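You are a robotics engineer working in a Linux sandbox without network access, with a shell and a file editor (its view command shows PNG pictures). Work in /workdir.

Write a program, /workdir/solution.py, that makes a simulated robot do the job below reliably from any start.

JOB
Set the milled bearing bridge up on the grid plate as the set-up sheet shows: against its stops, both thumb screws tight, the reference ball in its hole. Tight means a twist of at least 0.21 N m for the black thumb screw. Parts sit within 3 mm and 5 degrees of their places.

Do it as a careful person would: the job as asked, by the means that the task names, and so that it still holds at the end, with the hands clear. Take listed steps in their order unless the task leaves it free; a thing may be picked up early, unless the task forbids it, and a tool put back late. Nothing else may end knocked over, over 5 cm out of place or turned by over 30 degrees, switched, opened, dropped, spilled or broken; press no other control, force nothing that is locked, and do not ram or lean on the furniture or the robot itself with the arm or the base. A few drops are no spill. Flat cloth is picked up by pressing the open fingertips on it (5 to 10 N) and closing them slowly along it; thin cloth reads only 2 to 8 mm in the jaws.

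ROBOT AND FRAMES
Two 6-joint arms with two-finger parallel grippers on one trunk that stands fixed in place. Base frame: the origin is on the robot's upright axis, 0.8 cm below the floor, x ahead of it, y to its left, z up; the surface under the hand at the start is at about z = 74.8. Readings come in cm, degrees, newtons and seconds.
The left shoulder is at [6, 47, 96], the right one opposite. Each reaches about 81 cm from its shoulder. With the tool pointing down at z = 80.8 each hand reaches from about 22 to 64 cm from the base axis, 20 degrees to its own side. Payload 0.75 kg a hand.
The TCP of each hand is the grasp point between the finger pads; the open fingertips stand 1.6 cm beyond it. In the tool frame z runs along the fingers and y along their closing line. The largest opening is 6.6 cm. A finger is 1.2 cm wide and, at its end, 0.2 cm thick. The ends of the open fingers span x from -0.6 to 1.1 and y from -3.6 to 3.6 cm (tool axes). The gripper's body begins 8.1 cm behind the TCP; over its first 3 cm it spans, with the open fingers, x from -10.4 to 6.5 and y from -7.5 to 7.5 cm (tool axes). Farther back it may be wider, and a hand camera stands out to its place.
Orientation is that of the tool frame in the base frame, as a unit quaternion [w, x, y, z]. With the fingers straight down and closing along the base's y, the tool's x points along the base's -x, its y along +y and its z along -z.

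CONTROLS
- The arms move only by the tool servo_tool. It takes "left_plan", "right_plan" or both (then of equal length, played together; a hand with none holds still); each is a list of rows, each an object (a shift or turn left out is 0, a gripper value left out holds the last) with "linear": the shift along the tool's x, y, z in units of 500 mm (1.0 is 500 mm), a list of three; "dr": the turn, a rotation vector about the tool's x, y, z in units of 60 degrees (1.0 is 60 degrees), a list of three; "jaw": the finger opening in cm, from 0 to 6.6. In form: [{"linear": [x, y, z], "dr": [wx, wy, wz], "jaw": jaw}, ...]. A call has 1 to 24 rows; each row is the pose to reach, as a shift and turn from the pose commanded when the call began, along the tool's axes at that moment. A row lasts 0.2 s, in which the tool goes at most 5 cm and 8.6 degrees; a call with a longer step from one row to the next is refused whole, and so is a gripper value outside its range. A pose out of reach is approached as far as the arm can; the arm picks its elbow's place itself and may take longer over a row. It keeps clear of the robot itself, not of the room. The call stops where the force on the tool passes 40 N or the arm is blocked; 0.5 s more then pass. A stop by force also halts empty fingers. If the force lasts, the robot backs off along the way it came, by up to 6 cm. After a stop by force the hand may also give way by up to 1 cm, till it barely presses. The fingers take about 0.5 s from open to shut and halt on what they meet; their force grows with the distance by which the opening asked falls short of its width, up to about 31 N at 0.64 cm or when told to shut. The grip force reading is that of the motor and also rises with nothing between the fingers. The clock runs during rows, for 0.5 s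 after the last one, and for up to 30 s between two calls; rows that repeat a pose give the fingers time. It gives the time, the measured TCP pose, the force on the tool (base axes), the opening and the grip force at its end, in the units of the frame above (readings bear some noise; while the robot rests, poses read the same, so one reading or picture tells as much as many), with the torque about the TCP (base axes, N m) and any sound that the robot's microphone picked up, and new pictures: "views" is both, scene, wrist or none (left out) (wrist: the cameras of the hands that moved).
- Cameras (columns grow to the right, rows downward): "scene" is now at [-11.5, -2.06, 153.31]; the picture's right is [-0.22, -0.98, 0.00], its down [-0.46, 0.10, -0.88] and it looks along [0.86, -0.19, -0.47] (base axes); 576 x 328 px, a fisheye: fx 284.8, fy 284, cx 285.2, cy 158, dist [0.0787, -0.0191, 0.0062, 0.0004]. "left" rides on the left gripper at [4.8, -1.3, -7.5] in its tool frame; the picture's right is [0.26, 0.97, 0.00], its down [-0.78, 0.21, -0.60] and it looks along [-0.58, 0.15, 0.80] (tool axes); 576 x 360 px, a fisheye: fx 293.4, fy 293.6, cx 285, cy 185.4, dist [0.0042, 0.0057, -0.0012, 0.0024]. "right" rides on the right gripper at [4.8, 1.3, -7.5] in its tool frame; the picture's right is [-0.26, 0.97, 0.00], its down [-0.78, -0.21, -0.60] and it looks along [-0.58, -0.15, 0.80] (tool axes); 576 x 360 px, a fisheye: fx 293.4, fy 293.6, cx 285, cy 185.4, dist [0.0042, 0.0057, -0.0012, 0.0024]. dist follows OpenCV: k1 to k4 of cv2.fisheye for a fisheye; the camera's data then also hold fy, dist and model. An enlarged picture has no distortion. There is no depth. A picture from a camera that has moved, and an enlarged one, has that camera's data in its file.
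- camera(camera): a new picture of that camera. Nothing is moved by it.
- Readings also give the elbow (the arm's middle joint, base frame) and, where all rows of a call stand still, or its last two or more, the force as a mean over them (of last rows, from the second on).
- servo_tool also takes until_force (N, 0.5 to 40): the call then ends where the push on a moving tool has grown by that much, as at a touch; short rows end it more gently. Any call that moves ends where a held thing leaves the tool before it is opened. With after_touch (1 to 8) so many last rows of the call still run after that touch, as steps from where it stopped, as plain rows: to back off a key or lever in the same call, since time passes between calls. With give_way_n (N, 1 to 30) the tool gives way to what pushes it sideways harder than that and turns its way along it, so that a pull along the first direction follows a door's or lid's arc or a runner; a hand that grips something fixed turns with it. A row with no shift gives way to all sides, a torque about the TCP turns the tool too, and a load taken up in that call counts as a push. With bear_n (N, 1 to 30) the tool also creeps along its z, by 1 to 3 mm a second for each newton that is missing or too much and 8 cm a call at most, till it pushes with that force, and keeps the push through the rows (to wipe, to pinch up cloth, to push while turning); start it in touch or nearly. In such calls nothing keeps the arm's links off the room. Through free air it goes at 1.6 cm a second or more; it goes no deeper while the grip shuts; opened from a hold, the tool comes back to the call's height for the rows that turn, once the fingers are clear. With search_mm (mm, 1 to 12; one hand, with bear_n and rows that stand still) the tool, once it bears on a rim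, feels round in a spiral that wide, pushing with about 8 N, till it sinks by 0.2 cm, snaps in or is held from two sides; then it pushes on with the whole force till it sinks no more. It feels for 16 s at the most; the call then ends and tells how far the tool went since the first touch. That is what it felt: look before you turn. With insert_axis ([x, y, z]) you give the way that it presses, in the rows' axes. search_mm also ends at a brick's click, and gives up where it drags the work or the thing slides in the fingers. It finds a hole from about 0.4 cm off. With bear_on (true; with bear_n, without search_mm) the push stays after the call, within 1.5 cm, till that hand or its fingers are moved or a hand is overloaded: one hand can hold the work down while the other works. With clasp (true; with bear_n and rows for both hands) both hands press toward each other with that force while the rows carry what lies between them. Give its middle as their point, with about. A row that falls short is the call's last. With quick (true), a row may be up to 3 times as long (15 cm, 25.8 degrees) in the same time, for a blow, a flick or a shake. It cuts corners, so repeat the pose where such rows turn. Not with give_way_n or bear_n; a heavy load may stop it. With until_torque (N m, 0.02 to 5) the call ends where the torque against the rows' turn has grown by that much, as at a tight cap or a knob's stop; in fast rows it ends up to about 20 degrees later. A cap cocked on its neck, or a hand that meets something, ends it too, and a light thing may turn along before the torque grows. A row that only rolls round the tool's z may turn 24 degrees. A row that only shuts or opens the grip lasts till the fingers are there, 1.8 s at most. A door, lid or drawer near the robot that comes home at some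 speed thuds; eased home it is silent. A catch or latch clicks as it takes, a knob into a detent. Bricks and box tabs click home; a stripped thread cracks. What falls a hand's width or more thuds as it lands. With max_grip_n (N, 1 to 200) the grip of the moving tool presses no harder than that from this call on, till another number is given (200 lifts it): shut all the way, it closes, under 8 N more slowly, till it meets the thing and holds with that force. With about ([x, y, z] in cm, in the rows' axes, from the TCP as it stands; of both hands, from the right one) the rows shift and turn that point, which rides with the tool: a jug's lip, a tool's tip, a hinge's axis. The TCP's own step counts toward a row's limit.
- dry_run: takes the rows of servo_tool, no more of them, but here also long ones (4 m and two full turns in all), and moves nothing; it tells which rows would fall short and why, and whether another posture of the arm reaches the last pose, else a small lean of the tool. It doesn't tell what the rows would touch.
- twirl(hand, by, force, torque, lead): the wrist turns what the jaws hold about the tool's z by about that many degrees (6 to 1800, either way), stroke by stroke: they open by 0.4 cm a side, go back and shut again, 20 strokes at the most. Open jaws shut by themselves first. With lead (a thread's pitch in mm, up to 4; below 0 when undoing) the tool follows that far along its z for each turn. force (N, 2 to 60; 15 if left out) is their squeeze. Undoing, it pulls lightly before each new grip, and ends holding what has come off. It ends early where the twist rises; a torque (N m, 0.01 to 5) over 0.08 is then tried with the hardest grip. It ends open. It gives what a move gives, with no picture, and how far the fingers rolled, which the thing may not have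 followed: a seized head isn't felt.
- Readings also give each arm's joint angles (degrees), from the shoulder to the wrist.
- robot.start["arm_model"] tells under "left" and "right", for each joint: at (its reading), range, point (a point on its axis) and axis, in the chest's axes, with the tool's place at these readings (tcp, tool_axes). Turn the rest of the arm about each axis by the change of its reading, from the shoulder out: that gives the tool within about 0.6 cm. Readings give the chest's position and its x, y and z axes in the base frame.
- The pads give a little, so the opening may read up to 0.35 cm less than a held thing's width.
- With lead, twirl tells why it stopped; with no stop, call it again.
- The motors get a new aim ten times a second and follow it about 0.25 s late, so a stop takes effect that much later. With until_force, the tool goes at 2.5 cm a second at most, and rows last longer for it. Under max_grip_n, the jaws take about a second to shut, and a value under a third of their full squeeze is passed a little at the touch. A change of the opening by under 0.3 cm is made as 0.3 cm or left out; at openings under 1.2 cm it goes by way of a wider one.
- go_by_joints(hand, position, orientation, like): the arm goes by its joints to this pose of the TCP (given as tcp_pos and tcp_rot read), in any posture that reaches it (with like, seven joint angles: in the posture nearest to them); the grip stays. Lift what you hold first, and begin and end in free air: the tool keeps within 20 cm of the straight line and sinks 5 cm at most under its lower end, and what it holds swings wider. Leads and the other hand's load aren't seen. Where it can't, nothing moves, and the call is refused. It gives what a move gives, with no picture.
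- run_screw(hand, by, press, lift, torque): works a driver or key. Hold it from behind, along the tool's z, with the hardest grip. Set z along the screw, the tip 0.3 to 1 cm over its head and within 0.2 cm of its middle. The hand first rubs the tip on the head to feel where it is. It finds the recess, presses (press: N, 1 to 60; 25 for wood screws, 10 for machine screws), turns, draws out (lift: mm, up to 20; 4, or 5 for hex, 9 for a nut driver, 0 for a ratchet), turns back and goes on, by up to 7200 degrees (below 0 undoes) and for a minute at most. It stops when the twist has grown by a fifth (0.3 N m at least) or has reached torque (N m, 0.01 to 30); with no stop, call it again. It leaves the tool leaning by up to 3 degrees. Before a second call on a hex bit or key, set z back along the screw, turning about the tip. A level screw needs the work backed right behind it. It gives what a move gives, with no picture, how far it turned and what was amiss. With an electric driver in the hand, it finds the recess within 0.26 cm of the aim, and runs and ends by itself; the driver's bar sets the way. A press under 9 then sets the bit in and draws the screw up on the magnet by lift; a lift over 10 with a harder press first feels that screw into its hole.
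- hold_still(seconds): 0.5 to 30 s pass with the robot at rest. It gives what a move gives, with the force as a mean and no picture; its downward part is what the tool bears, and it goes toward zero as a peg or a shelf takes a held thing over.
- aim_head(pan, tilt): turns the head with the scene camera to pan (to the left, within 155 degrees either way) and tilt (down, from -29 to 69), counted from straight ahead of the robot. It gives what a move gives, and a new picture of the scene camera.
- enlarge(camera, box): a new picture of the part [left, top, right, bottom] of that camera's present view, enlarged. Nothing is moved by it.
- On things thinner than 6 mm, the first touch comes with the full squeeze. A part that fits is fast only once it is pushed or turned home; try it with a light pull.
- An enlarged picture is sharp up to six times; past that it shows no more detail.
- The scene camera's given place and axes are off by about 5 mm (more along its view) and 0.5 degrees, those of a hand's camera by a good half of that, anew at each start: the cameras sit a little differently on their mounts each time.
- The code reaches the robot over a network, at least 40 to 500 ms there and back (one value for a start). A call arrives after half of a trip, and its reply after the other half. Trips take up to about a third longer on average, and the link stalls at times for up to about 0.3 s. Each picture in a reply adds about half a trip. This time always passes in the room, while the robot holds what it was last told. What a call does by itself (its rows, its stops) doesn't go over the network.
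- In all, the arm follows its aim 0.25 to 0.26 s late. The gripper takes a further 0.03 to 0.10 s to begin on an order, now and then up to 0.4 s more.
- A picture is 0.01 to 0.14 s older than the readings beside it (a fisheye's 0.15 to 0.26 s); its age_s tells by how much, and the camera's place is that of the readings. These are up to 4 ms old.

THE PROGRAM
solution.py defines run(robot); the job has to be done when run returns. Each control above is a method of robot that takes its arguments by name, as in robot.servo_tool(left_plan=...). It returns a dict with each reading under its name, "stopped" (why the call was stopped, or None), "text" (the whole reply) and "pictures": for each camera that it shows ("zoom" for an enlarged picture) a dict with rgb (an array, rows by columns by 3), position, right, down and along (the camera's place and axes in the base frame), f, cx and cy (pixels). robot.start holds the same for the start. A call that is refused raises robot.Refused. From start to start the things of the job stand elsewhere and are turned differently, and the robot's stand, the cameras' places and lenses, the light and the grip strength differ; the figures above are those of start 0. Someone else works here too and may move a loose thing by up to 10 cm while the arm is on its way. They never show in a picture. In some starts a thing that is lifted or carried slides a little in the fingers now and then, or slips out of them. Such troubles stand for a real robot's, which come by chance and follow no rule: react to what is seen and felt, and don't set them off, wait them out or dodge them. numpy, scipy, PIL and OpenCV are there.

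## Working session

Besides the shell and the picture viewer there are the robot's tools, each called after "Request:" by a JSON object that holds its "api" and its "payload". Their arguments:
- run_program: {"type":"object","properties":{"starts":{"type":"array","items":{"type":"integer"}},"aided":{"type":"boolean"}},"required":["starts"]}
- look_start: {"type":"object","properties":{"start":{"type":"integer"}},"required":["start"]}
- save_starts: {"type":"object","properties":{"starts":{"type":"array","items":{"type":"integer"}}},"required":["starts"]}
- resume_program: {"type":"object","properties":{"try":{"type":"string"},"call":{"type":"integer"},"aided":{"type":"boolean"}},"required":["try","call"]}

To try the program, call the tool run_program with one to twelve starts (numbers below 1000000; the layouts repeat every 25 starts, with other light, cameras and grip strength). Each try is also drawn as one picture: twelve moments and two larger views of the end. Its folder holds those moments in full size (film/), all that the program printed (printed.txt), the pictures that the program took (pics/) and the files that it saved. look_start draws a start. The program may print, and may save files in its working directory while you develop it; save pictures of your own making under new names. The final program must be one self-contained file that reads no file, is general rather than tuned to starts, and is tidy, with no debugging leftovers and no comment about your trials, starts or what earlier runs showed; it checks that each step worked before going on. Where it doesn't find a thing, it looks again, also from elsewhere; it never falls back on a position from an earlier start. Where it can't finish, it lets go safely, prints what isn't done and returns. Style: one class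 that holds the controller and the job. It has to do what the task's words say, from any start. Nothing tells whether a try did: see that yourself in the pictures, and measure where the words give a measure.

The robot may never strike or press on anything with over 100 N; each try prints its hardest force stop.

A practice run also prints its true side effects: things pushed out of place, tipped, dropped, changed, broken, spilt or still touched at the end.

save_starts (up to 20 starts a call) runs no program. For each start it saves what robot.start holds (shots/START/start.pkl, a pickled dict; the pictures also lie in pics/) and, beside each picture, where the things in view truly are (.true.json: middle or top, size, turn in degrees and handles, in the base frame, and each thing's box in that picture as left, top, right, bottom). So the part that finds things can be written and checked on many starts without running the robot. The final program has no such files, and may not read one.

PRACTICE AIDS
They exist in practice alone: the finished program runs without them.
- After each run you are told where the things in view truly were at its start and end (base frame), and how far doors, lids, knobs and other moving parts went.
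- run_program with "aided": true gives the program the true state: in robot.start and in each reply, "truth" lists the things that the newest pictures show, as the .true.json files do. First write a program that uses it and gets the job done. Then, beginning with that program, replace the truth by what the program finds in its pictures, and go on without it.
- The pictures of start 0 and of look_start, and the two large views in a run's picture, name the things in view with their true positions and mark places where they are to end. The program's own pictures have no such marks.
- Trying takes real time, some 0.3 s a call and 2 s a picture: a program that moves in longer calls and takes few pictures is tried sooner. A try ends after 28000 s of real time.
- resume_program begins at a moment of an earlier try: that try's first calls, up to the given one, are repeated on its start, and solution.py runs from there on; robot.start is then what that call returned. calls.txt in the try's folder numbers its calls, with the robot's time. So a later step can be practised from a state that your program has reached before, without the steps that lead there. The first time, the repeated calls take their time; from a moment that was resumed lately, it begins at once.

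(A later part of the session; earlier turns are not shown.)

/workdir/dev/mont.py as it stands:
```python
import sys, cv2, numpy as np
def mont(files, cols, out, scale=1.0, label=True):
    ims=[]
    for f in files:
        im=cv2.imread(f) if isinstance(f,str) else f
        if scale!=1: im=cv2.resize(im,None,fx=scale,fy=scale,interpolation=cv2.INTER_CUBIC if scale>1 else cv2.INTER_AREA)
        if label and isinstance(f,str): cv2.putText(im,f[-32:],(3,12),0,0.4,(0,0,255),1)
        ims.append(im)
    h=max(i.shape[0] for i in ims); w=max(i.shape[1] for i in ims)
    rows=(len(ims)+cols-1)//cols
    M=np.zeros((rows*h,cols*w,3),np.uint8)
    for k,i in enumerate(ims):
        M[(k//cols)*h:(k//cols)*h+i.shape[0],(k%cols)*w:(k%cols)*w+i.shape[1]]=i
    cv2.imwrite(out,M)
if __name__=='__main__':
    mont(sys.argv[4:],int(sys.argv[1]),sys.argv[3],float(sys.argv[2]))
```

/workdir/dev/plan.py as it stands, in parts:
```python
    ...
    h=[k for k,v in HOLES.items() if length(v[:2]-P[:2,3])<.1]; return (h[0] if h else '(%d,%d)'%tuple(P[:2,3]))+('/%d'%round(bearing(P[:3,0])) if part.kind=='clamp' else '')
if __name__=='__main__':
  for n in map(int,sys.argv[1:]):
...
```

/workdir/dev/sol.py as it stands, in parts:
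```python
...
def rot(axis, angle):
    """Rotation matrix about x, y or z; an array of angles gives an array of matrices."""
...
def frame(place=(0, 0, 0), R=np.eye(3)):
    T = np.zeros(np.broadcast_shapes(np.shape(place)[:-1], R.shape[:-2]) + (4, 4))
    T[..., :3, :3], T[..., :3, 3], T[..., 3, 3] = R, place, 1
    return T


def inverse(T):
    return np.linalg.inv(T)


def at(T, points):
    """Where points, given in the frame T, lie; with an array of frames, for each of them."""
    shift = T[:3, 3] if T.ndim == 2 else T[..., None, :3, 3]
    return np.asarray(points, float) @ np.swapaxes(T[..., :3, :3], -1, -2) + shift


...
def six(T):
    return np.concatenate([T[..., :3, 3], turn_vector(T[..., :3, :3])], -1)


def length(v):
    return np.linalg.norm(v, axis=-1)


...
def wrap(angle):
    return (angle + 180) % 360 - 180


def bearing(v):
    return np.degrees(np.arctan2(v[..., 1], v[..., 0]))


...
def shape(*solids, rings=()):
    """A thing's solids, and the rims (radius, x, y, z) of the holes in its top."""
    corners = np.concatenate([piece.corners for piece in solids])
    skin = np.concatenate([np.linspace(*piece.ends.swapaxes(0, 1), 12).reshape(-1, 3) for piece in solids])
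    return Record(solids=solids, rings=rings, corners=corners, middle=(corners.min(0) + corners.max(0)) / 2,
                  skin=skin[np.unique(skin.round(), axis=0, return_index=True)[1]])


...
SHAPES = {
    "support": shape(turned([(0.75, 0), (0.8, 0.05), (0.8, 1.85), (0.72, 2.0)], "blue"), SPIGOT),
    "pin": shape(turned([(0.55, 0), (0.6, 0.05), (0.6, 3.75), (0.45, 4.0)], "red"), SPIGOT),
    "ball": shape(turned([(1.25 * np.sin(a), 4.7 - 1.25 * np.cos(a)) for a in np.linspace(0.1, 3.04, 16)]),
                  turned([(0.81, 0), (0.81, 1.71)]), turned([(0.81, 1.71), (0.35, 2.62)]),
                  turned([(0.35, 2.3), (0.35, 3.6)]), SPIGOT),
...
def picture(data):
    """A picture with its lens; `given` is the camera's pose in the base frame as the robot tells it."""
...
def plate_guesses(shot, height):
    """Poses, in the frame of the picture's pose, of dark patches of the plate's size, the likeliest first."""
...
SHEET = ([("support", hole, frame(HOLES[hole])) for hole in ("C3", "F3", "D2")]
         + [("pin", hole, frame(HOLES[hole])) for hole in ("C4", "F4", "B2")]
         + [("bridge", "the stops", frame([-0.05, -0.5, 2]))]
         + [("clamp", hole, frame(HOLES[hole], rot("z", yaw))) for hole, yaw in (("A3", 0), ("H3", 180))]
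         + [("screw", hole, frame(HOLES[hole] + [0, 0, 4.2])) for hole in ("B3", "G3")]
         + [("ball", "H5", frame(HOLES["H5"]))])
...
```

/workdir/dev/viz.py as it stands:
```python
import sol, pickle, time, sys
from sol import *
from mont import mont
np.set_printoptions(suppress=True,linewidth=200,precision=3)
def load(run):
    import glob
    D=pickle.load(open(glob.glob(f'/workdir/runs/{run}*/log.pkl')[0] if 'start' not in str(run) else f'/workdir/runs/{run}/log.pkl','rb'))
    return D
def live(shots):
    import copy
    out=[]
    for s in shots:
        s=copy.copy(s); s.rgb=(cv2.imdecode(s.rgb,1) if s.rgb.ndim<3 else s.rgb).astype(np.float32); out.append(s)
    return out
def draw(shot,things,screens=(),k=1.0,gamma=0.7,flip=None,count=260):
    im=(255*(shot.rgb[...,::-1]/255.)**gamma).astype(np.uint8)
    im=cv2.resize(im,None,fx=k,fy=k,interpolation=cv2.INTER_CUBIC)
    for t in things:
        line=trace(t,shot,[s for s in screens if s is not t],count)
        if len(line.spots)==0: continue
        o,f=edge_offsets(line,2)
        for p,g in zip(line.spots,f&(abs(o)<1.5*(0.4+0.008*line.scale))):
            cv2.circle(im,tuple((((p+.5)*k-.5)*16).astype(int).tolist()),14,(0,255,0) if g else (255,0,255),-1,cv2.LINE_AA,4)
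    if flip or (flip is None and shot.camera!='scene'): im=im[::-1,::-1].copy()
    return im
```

```bash
cd /workdir && cut -c1-170 runs/024_start15/trace.txt | tail -n +71 | grep -v " find " | head -50; python3 dev/held.py 024_start15 117 121 | cut -c1-190; cat runs/024_start0/printed.txt | tail -3; ls runs/024_start0/pics
```

```text
  #140 found right support [ 3.74 -0.29 -0.37 -0.89 -3.08  0.43]
#140 TAKE support right tilt 5 width 1.6 cost 0.4 [ 3.7 -0.3 -0.4 -0.9 -3.1  0.4]
   fit[27] spot support pose [ 4.36 -0.41 -0.48] d [ 0.62 -0.13 -0.11] [0.3 0.1 0. ] merit 0.37
   fit[28] spot support pose [ 4.3  -0.35 -0.44] d [ 0.54 -0.07 -0.07] [ 1.2 -1.7  1. ] merit 0.36
   fit[29] spot support pose [ 4.41 -0.47 -0.53] d [ 0.04 -0.07 -0.06] [ 0.1 -1.   0.2] merit 0.37
#142 TROUBLE RuntimeError: the support is not where it was expected
  #143 jaws 4.2 [ 0.01 -0.04 -0.12] gap 4.26 F [-10.  11.  -4.]
  #158 found right support [ 3.69 -0.33 -0.2  -1.3  -0.09 -0.13]
#158 TAKE support right tilt 30 width 1.6 cost 0.1 [ 3.7 -0.3 -0.2 -1.3 -0.1 -0.1]
   fit[40] spot support pose [ 3.51  0.05 -0.07] d [-0.18  0.38  0.13] [-0.3 -0.3  0.2] merit 0.26
   fit[41] spot support pose [ 3.95 -0.98 -0.89] d [ 0.26 -0.62 -0.69] [-2.6 -0.8  0.3] merit 0.37
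   fit[42] spot support pose [ 3.98 -0.82 -1.08] d [ 0.03  0.16 -0.19] [-0.5 -0.1 -0.6] merit 0.45
  #161 settle [ 0.02 -0.16 -0.2 ] turn [-0.4 -0.1  0.2] q [ 31.  36.  96. -37.  33.  69.] gap 2.94 F [-2.  2.  1.]
  #162 sink [-0.05  0.05  0.67] gap 2.85 F [ 10. -12.  11.]
#162 TROUBLE RuntimeError: the fingers did not get down round the support
  #163 jaws 4.2 [0.15 0.08 0.01] gap 4.03 F [ 8. -9. 10.]
#165 TAKE support right tilt 5 width 1.6 cost 2.4 [ 4.  -0.8 -1.1 -4.3  2.7 89.5]
   fit[43] spot support pose [ 4.19 -0.62 -1.07] d [0.21 0.2  0.  ] [-0.1 -0.  -0.2] merit 0.28
   fit[44] spot support pose [ 4.24 -0.47 -1.12] d [ 0.24  0.34 -0.04] [ 1.8 -2.   2.3] merit 0.30
   fit[45] spot support pose [ 4.24 -0.63 -1.14] d [ 0.05 -0.01 -0.07] [-0.7  0.1  0.1] merit 0.28
#167 TROUBLE RuntimeError: the support is not where it was expected
  #168 jaws 4.3 [ 0.04  0.03 -0.  ] gap 4.35 F [-2.  2. -0.]
  #185 found right support [  2.78   1.03   0.96  35.43  84.8  -35.56]
#185 TAKE support right tilt 45 width 1.6 cost 2.8 [  2.8   1.    1.   35.4  84.8 -35.6]
   fit[60] spot support pose [3.08 0.88 0.96] d [ 0.3  -0.16 -0.  ] [ 0.2  0.2 -1.1] merit 0.14
   fit[61] spot support pose [ 2.44 -0.03  0.84] d [-0.31 -1.03 -0.11] [-0.9 -0.8  5.2] merit 0.19
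   fit[62] spot support pose [ 2.42 -0.05  0.8 ] d [-0.02 -0.01 -0.04] [0.4 0.5 1.1] merit 0.18
#188 TROUBLE RuntimeError: the support is not where it was expected
  #189 jaws 4.3 [-0.01 -0.16 -0.12] gap 4.29 F [ 0. -2. -2.]
  #206 found right support [  2.79   0.99   0.94  34.11  86.44 -33.4 ]
#206 TAKE support right tilt 38 width 1.6 cost 2.4 [  2.8   1.    0.9  34.1  86.4 -33.4]
   fit[76] spot support pose [3.05 0.9  0.87] d [ 0.24 -0.1  -0.07] [-0.1 -0.1 -2.4] merit 0.14
   fit[77] spot support pose [2.92 0.12 1.44] d [ 0.2  -0.76  0.51] [-1.3 -2.  16.1] merit 0.23
   fit[78] spot support pose [2.92 0.12 1.45] d [ 0.01 -0.    0.02] [-0.1 -0.3  0.3] merit 0.23
#209 TROUBLE RuntimeError: the support is not where it was expected
  #210 jaws 4.3 [0.02 0.07 0.02] gap 4.29 F [ 0.  1. -1.]
  #227 found right support [  2.81   0.99   0.99  34.42  86.12 -33.92]
#227 TAKE support right tilt 38 width 1.6 cost 3.1 [  2.8   1.    1.   34.4  86.1 -33.9]
   fit[93] spot support pose [3.09 0.78 0.97] d [ 0.29 -0.21 -0.02] [-0.2 -0.2  1.2] merit 0.14
   fit[94] spot support pose [2.48 0.13 0.87] d [-0.31 -0.84 -0.12] [0.2 0.5 3.3] merit 0.17
   fit[95] spot support pose [2.49 0.13 0.87] d [ 0.    0.   -0.01] [-0.   0.1  0.1] merit 0.17
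#230 TROUBLE RuntimeError: the support is not where it was expected
  #231 jaws 4.3 [ 0.01  0.   -0.01] gap 4.29 F [ 1. -1. -4.]
  #246 found right support [ 3.56 -0.5   0.02 -0.36 -0.7  -0.61]
#246 TAKE support right tilt 38 width 1.6 cost 0.4 [ 3.6 -0.5  0.  -0.4 -0.7 -0.6]
   fit[105] spot support pose [ 3.5  -0.45  0.33] d [-0.06  0.05  0.31] [-0.3 -0.1  0.2] merit 0.45
   fit[106] spot support pose [ 3.6  -0.41  0.42] d [0.03 0.09 0.4 ] [ 0.3 -1.3  0.9] merit 0.49
   fit[107] spot support pose [ 3.68 -0.37  0.51] d [0.08 0.04 0.08] [ 0.3 -0.6  0.1] merit 0.49
  #250 settle [0.1  0.07 0.01] turn [ 0.  -0.1  0.4] q [  11.   49.   73.   37.   70. -115.] gap 3.01 F [-4. 10. -2.]
  #251 sink [-0.05  0.09  0.12] gap 3.01 F [-4.  9. -2.]
117 8 tips [ 3.6  -0.17  2.37] tilt 44.6 support [ 5.02 -0.39  1.6 ] 0 lag [-0.18 -0.01 -0.26  0.38  0.21 -0.01] fr [0.88 0.41 0.21] q [47.48 81.38 63.01] F [ 1. -1. -1.]
118 13 tips [ 2.84 -0.55  1.03] tilt 45.2 support [ 4.48 -0.72  0.6 ] 29 lag [ 0.76 -0.09 -0.15  0.62  0.41  0.54] fr [0.88 0.41 0.21] q [49.5  80.81 62.38] F [-2.  2.  3.]
119 2 tips [ 3.4  -0.09  0.95] tilt 45.0 support [ 4.48 -0.72  0.6 ] 29 lag [ 0.06 -0.06 -0.19  0.42  0.17  0.16] fr [0.88 0.41 0.21] q [49.53 80.77 62.14] F [ 1. -3.  1.]
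120 9 tips [ 3.34 -0.13  3.81] tilt 45.2 support [ 4.48 -0.72  0.6 ] 29 lag [-0.01  0.25 -0.01  0.32  0.   -0.31] fr [0.87 0.42 0.21] q [46.02 81.36 64.07] F [-3.  9. -3.]
    raise RuntimeError("the grid plate was not found")
RuntimeError: the grid plate was not found

000_left.json
000_left.png
000_right.json
000_right.png
000_scene.json
000_scene.png
003_scene.json
003_scene.png
004_zoom.json
004_zoom.png
005_zoom.json
005_zoom.png
006_scene.json
006_scene.png
007_zoom.json
007_zoom.png
008_zoom.json
008_zoom.png
009_scene.json
009_scene.png
010_zoom.json
010_zoom.png
011_zoom.json
011_zoom.png
012_scene.json
012_scene.png
013_zoom.json
013_zoom.png
014_zoom.json
014_zoom.png
015_scene.json
015_scene.png
016_zoom.json
016_zoom.png
017_zoom.json
017_zoom.png
018_scene.json
018_scene.png
019_zoom.json
019_zoom.png
020_zoom.json
020_zoom.png
```

```bash
cd /workdir && python3 - <<'E'
import cv2,numpy as np
a=cv2.imread('runs/024_start0/pics/003_scene.png'); b=cv2.imread('runs/024_start0/pics/004_zoom.png'); c=cv2.imread('runs/024_start0/pics/005_zoom.png')
print(a.shape,b.shape)
h=480
cv2.imwrite('/tmp/m.png',np.hstack([cv2.resize(x,(x.shape[1]*h//x.shape[0],h)) for x in (a,b,c)]))
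E
```

```text
(328, 576, 3) (576, 576, 3)
```

View /tmp/m.png

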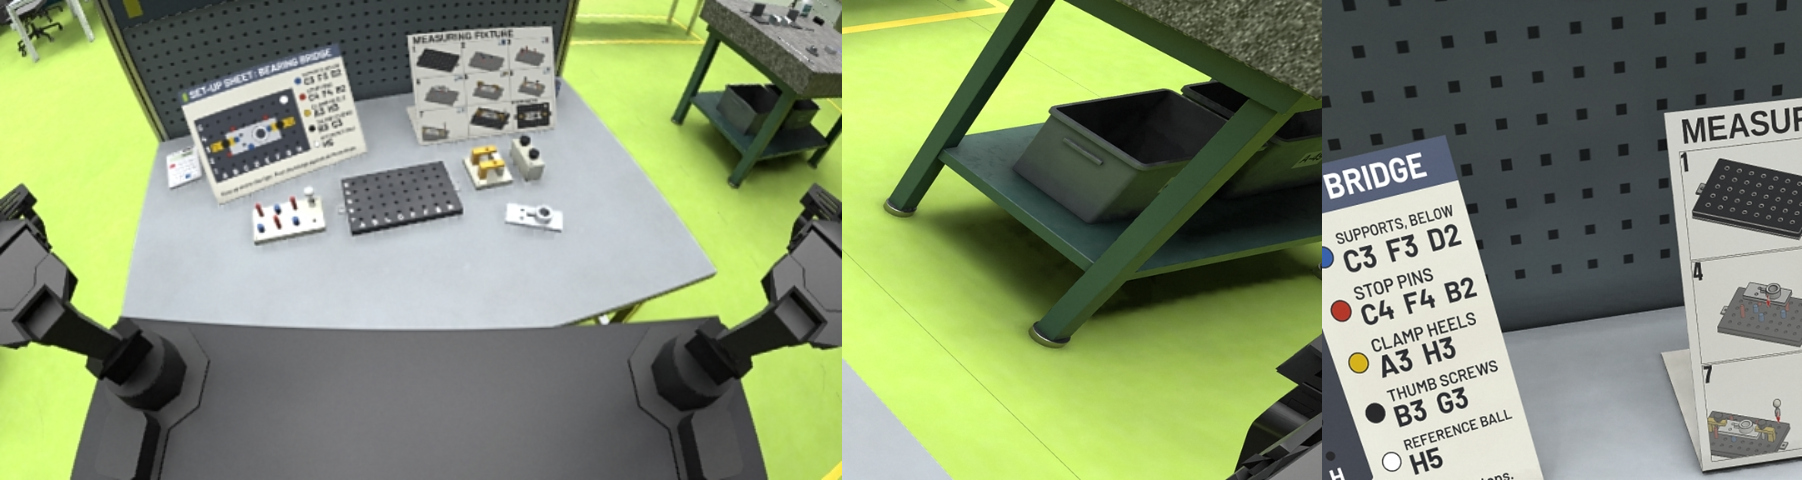

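```bash
cd /workdir && ls shots | wc -l; cat runs/024_start0/pics/003_scene.json; ls dev; grep -l plate_guesses dev/*.py
```

```text
45
{"position": [-12.98, 0.0, 149.66], "right": [0.0004, -1.0, 0.0], "down": [-0.7888, -0.0003, -0.6146], "along": [0.6146, 0.0003, -0.7888], "f": 284.8, "cx": 285.2, "cy": 158.0, "fy": 284.0, "dist": [0.0787, -0.0191, 0.0062, 0.0004], "model": "fisheye", "age_s": 0.218}an1.py
an10.py
an11.py
an12.py
an13.py
an14.py
an2.py
an3.py
an4.py
an5.py
an6.py
an7.py
an8.py
an9.py
build.sh
core.py
e1.py
e2.py
e3.py
e4.py
e5.py
e6.py
e7.py
e8.py
e9.py
elib.py
ent.py
geo0.py
harness.py
held.py
lay.py
lib0.py
mont.py
plan.py
show.py
sol.py
src
src_old
src_v1
tr.py
viz.py
dev/sol.py
```

```bash
cd /workdir && ls shots/0 shots/0/pics | head -20; cat > dev/pg.py <<'E'
import sys,json,glob; sys.path.insert(0,'dev')
from viz import *
def pic(path):
    d=json.load(open(path.replace('.png','.json'))); d['rgb']=cv2.imread(path)[...,::-1]; s=picture(d); s.pose=s.given; s.camera='scene'; return s
if __name__=='__main__':
  for f in sorted(glob.glob('runs/0[12]*/pics/003_scene.png')):
    s=pic(f); g=plate_guesses(s,75.5)
    print(f[5:18],[tuple(six(x)[[0,1,5]].round().astype(int).tolist()) for x in g[:5]])
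E
python3 dev/pg.py
```

```text
shots/0:
pics
start.pkl

shots/0/pics:
000_left.json
000_left.png
000_left.true.json
000_right.json
000_right.png
000_right.true.json
000_scene.json
000_scene.png
000_scene.true.json
017_start103/ [(62, -14, -75), (81, -116, 175), (100, 29, -40), (11, -55, 130), (11, 56, 50)]
017_start113/ [(56, -1, -85), (128, -19, -40), (114, 40, -95), (12, -58, 115), (10, 56, 65)]
017_start115/ [(53, -21, -100), (114, 6, -105), (57, 101, -95), (105, -55, -50), (9, -55, 115)]
017_start118/ [(129, -17, -40), (60, -2, -85), (112, 55, -125), (69, -115, 175), (47, 120, -80)]
019_start1/pi [(55, -3, -80), (54, -113, 145), (10, 58, 65), (10, -59, 115), (107, 68, 0)]
024_start0/pi [(78, -103, -175), (110, 13, 0), (92, 59, -50), (55, 5, -80), (126, -11, -35)]
024_start15/p [(59, 102, -95), (117, 5, -110), (54, -21, -100), (136, -40, -150), (9, -55, 115)]
024_start2/pi [(57, -4, -80), (65, -115, 175), (122, -18, -35), (103, 41, -55), (146, 5, -135)]
024_start3/pi [(57, 3, -75), (95, 52, -55), (130, -6, -35), (80, -107, 180), (11, 56, 65)]
024_start4/pi [(57, -2, -85), (104, 42, -55), (65, -115, 175), (125, -22, -40), (43, 114, -85)]
024_start6/pi [(65, -11, -80), (79, -114, 175), (118, 36, -45), (11, 61, 70), (10, -56, 115)]
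```

```bash
cd /workdir && cat dev/lay.py dev/plan.py; python3 dev/lay.py | cut -c1-200
```

```text
from viz import *
import json
def true_things(n):
    import glob
    if n>=100: 
        t=load(f'017_start{n}')['log'][0]['r']['truth']; return t['things'] if isinstance(t,dict) else t
    return json.load(open(f'/workdir/shots/{n}/pics/000_scene.true.json'))['things']
def true_plate(n):
    T=true_things(n); b=[t for t in T if t['name']=='reference ball'][0]
    loc={'reference ball':[(-21.3,1.35)],'yellow clamp':[(23.6,.28),(23.6,5.7)],'black thumb screw':[(35.0,.28),(35.0,5.7)]}
    P=frame(R=rot('z',b['yaw'])); P[:3,3]=np.r_[b['centre'][:2],b['foot_top_z'][1]]-at(P,[-21.3,1.35,5.65])
    A=[];B=[]
    for t in T:
        if t['name'] in loc:
            c=np.array(loc[t['name']]); l=at(inverse(P),t['centre'])[:2]; A.append(c[length(c-l).argmin()]); B.append(t['centre'][:2])
    A=np.array(A)@[1,1j];B=np.array(B)@[1,1j]; r=((B-B.mean())*np.conj(A-A.mean())).sum(); r/=abs(r); o=B.mean()-r*A.mean()
    return frame([o.real,o.imag,P[2,3]],rot('z',np.degrees(np.angle(r))))
def true_bridge(n):
  for n in (n%25,n%25+25):
    if n>44: break
    b=[t for t in true_things(n) if 'bridge' in t['name']]
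    if b: return inverse(true_plate(n))@frame(np.r_[b[0]['centre'][:2],b[0]['foot_top_z'][0]],rot('z',b[0]['yaw']))
def start(n): return pickle.load(open(f'/workdir/shots/{n}/start.pkl','rb'))
ALL=list(range(45))+[100,103,106,107,111,115,112,118,119,113]
if __name__=='__main__':
    for n in ALL:
        P=true_plate(n); B=true_bridge(n)
        if length(P[:2,3]-[57.5,-2])>5.5: print(n,P[:3,3].round(1),bearing(P[:3,0]).round(1),'bridge',None if B is None else (six(B)[[0,1,5]].round(1),'boss at',at(P@B,[2,0,0]).round(1)))
from lay import *
TR={'support':[(-29.7,1.3),(-33.9,-3.5),(-25.5,-3.5)],'pin':[(-33.9,1.3),(-25.5,1.3),(-29.7,-3.5)],'ball':[(-21.3,1.3)],'clamp':[(21.3,.28),(21.3,5.7)],'screw':[(35,.28),(35,5.7)]}
def make(n,cls=SetUp,robot=None):
    job=cls(robot or Record(start=start(1))); job.base=inverse(true_plate(n))
    job.fences.append(body(shape(box((-40, 19), (-63, 63), (78.5, 85))), job.base))
    for a in job.arms:
        a.root=job.base@frame(a.shoulder); a.views=[0]*7 if length(a.root[:2,3])<92 else []
    left={k:list(v) for k,v in TR.items()}
    for p in job.parts:
        if p.kind=='bridge': p.pose=true_bridge(n)
        else: p.home=p.pose=frame([*left[p.kind].pop(),STORED[p.kind]]); job.fixed.append(holder(p.kind,p.pose))
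    return job
def gname(part,g):
    t=np.degrees(np.arccos(-g.pose[2,2])); return ('e' if g.width>6 else '')+'%d'%round(t*(-1 if g.pose[2,0]>0 else 1))+('s' if g.cost>=2+(g.width>6)+(g.pose[2,0]>0) else '')
def pname(part,P):
    h=[k for k,v in HOLES.items() if length(v[:2]-P[:2,3])<.1]; return (h[0] if h else '(%d,%d)'%tuple(P[:2,3]))+('/%d'%round(bearing(P[:3,0])) if part.kind=='clamp' else '')
if __name__=='__main__':
  for n in map(int,sys.argv[1:]):
    t=time.time(); job=make(n); out=[]
    for kind,name,goal in SHEET:
        job.place=lambda p:None; job.step(kind,goal); part=[p for p in job.parts if p.goal is goal][0]; legs=[]
        try:
            if part.pose is None: raise RuntimeError
            while not job.in_place(part) and len(legs)<6:
                L=job.route(part); a,g,P=L.arm,L.grip,L.place
                if L.cost==np.inf: raise RuntimeError
                legs.append(a.name[0].upper()+gname(part,g)+'>'+pname(part,P)); part.pose=P
            if kind=='screw':
                for c in job.parts:
                    if c.kind=='clamp': c.pose=c.goal
                a,g,h=job.stroke(part); legs.append('turn'+a.name[0].upper()+gname(part,g)+':%d'%np.ptp(h))
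        except RuntimeError as e: legs.append('FAIL'); part.pose=goal
        out.append(kind[:2]+' '+' '.join(legs))
    print(n,'%.0fs'%(time.time()-t),' | '.join(out),flush=True)
0 [56.7  4.5 76.9] -75.5 bridge (array([ 29.4, -14.7, -26.5]), 'boss at', array([ 49.4, -29.6,  74.8]))
3 [57.3  3.5 75.9] -76.7 bridge (array([ 16.7, -20.7, -17.3]), 'boss at', array([ 40.9, -19.5,  73.8]))
5 [ 40.5 -42.7  76.4] -125.5 bridge None
6 [ 65.  -12.8  76.1] -78.5 bridge (array([ 16.5, -21.8, -17.5]), 'boss at', array([ 46.8, -35.3,  74.1]))
7 [ 62.  -10.   76.6] -86.7 bridge (array([ 26.8, -12.5,  15.7]), 'boss at', array([ 51.7, -39.4,  74.4]))
11 [ 33.4 -75.5  76.4] -134.4 bridge (array([ 15.9, -19.4, -23.6]), 'boss at', array([  6.5, -73.9,  74.2]))
14 [ 39.1 -43.2  76.6] -128.3 bridge (array([ 25.5, -20.2,  -7.7]), 'boss at', array([  6. , -52.1,  74.5]))
15 [ 54.7 -23.4  75.2] -102.8 bridge (array([ 15. , -18.1, -26.2]), 'boss at', array([ 32.4, -35.6,  73.1]))
20 [ 32.3 -47.6  76.6] -137.0 bridge None
23 [58.3 -8.2 75.6] -89.8 bridge (array([ 27.1, -19.2, -20.2]), 'boss at', array([ 38.5, -37.3,  73.4]))
25 [ 61.7 -14.8  76.4] -75.6 bridge (array([ 29.4, -14.7, -26.5]), 'boss at', array([ 54.4, -48.9,  74.2]))
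28 [57.3  3.5 75.4] -76.7 bridge (array([ 16.7, -20.7, -17.3]), 'boss at', array([ 40.9, -19.5,  73.3]))
29 [ 40.4 -43.3  76.4] -127.6 bridge (array([ 20.1, -21. ,  14.5]), 'boss at', array([ 10.7, -48.3,  74.3]))
30 [ 40.5 -42.7  76.1] -125.5 bridge None
34 [65.4 -9.5 76.4] -89.1 bridge (array([ 29.7, -13.4,  -2.9]), 'boss at', array([ 52.3, -41.4,  74.2]))
36 [ 56.8 -10.   76.8] -89.4 bridge (array([ 15.9, -19.4, -23.6]), 'boss at', array([ 36.7, -27.9,  74.6]))
38 [ 39.  -41.7  76.6] -128.1 bridge (array([ 14.2, -22.6,  38. ]), 'boss at', array([ 12.4, -40.9,  74.5]))
41 [ 39.6 -40.7  76.4] -123.7 bridge (array([ 26.2, -13.7,  13.8]), 'boss at', array([ 13. , -56.7,  74.3]))
100 [ 61.7 -14.8  76.1] -75.5 bridge (array([ 29.4, -14.7, -26.5]), 'boss at', array([ 54.4, -48.9,  74. ]))
103 [ 61.9 -16.   76.4] -76.7 bridge (array([ 16.7, -20.7, -17.3]), 'boss at', array([ 45.5, -39. ,  74.2]))
115 [ 54.7 -23.4  75.4] -102.8 bridge (array([ 15. , -18.1, -26.2]), 'boss at', array([ 32.4, -35.6,  73.3]))
112 [ 41.4 -42.3  75.4] -125.9 bridge (array([23.5, -8. ,  2.9]), 'boss at', array([ 20. , -58.3,  73.4]))
```

```bash
cd /workdir && cat > dev/fin.py <<'E'
# final accuracy from the last truth of aided runs
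import sys,glob; sys.path.insert(0,'dev')
from viz import *
np.set_printoptions(precision=2)
NAMES={'support':'blue support','pin':'red stop pin','bridge':'milled bearing bridge','clamp':'yellow clamp','screw':'black thumb screw','ball':'reference ball'}
def judge(T,base=None):
    goal=[(k,at(g,SHAPES[k].middle),g) for k,_,g in SHEET]
    def errs(base):
        out=[]
        for k,c,g in goal:
            cand=[t for t in T if t['name']==NAMES[k]]
            if not cand: out.append(None); continue
            t=min(cand,key=lambda t:length(at(base,t['centre'])-c)); out.append((k,at(base,t['centre']),c,t,g))
        return [o for o in out if o]
    if base is None:
        b=[t for t in T if 'bridge' in t['name']][0]; base=frame([-0.05,-0.5,3.6])@inverse(frame(b['centre'],rot('z',b['yaw'])))
    for _ in range(2):
        E=[e for e in errs(base) if e[0] in ('support','ball','screw','pin') and length(e[1]-e[2])<3]
        A=np.array([e[1] for e in E]);B=np.array([e[2] for e in E]); a=(A-A.mean(0))[:,:2]@[1,1j]; b=(B-B.mean(0))[:,:2]@[1,1j]
        base=frame(B.mean(0),rot('z',np.degrees(np.angle((b*np.conj(a)).sum()))))@frame(-A.mean(0))@base
    E=errs(base); s=[]
    for k,p,c,t,g in E:
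        yaw=wrap(t['yaw']+bearing(base[:3,0])-bearing(g[:3,0]))
        if k in ('bridge','clamp'): s.append('%s %s yaw %.0f t%d'%(k[:2],p-c,yaw,t['tilt']))
    r=[e for e in E if e[0] not in ('bridge','clamp')]
    return 'n%d round max %.2f tilt %d | '%(len(E),max(length(e[1]-e[2]) for e in r),max(e[3]['tilt'] for e in r))+' | '.join(s)
if __name__=='__main__':
  for f in sorted(glob.glob('runs/%s_start*/log.pkl'%sys.argv[1])):
    d=pickle.load(open(f,'rb'))
    try: print(f.split('/')[1],judge(max((e['r']['truth'] for e in d['log'][-3:]),key=len),d['state']['base']))
    except Exception as e: print(f.split('/')[1],'-')
E
python3 dev/fin.py 024 2>/dev/null; python3 - <<'E'
import json,glob,collections
c=collections.Counter()
for f in glob.glob('/workdir/shots/*/pics/000_scene.true.json'):
    for t in json.load(open(f))['things']: c[t['name']]+=1
print(c)
E
```

```text
024_start0 -
024_start15 n12 round max 42.51 tilt 0 | br [ 15.32 -17.39  -4.06] yaw -26 t0 | cl [31.97  0.57 -0.2 ] yaw 0 t0 | cl [15.47  0.57 -0.2 ] yaw -180 t0
024_start2 n9 round max 0.10 tilt 1 | br [-0.05  0.01 -0.08] yaw -0 t0 | cl [-0.04  0.08 -0.01] yaw 3 t0 | cl [-0.02 -0.07 -0.01] yaw 3 t0
024_start3 n12 round max 9.00 tilt 2 | br [-0.04  0.05 -0.08] yaw 1 t0 | cl [ 0.03 -0.07 -0.01] yaw -1 t0 | cl [-0.03 -0.06 -0.01] yaw 2 t0
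024_start4 n12 round max 6.71 tilt 4 | br [-0.06  0.09 -0.03] yaw -1 t0 | cl [ 0.03  0.06 -0.07] yaw 1 t0 | cl [-0.04 -0.01 -0.07] yaw 0 t0
024_start6 n12 round max 42.58 tilt 0 | br [ 16.62 -21.26  -3.96] yaw -18 t0 | cl [32.    0.35 -0.2 ] yaw 0 t0 | cl [15.5   0.35 -0.2 ] yaw -180 t0
024_start8 n12 round max 0.07 tilt 3 | br [ 0.05  0.1  -0.07] yaw -1 t0 | cl [ 0.03  0.   -0.01] yaw 0 t0 | cl [-0.04 -0.09 -0.01] yaw 2 t0
024_start9 n12 round max 6.70 tilt 1 | br [-0.09  0.05 -0.08] yaw 0 t0 | cl [ 0.02  0.08 -0.01] yaw 2 t0 | cl [ 0.02 -0.09 -0.01] yaw 2 t0
Counter({'red stop pin': 120, 'blue support': 117, 'yellow clamp': 86, 'black thumb screw': 83, 'reference ball': 45, 'milled bearing bridge': 38, 'set-up sheet': 14, 'leaflet': 7})
```

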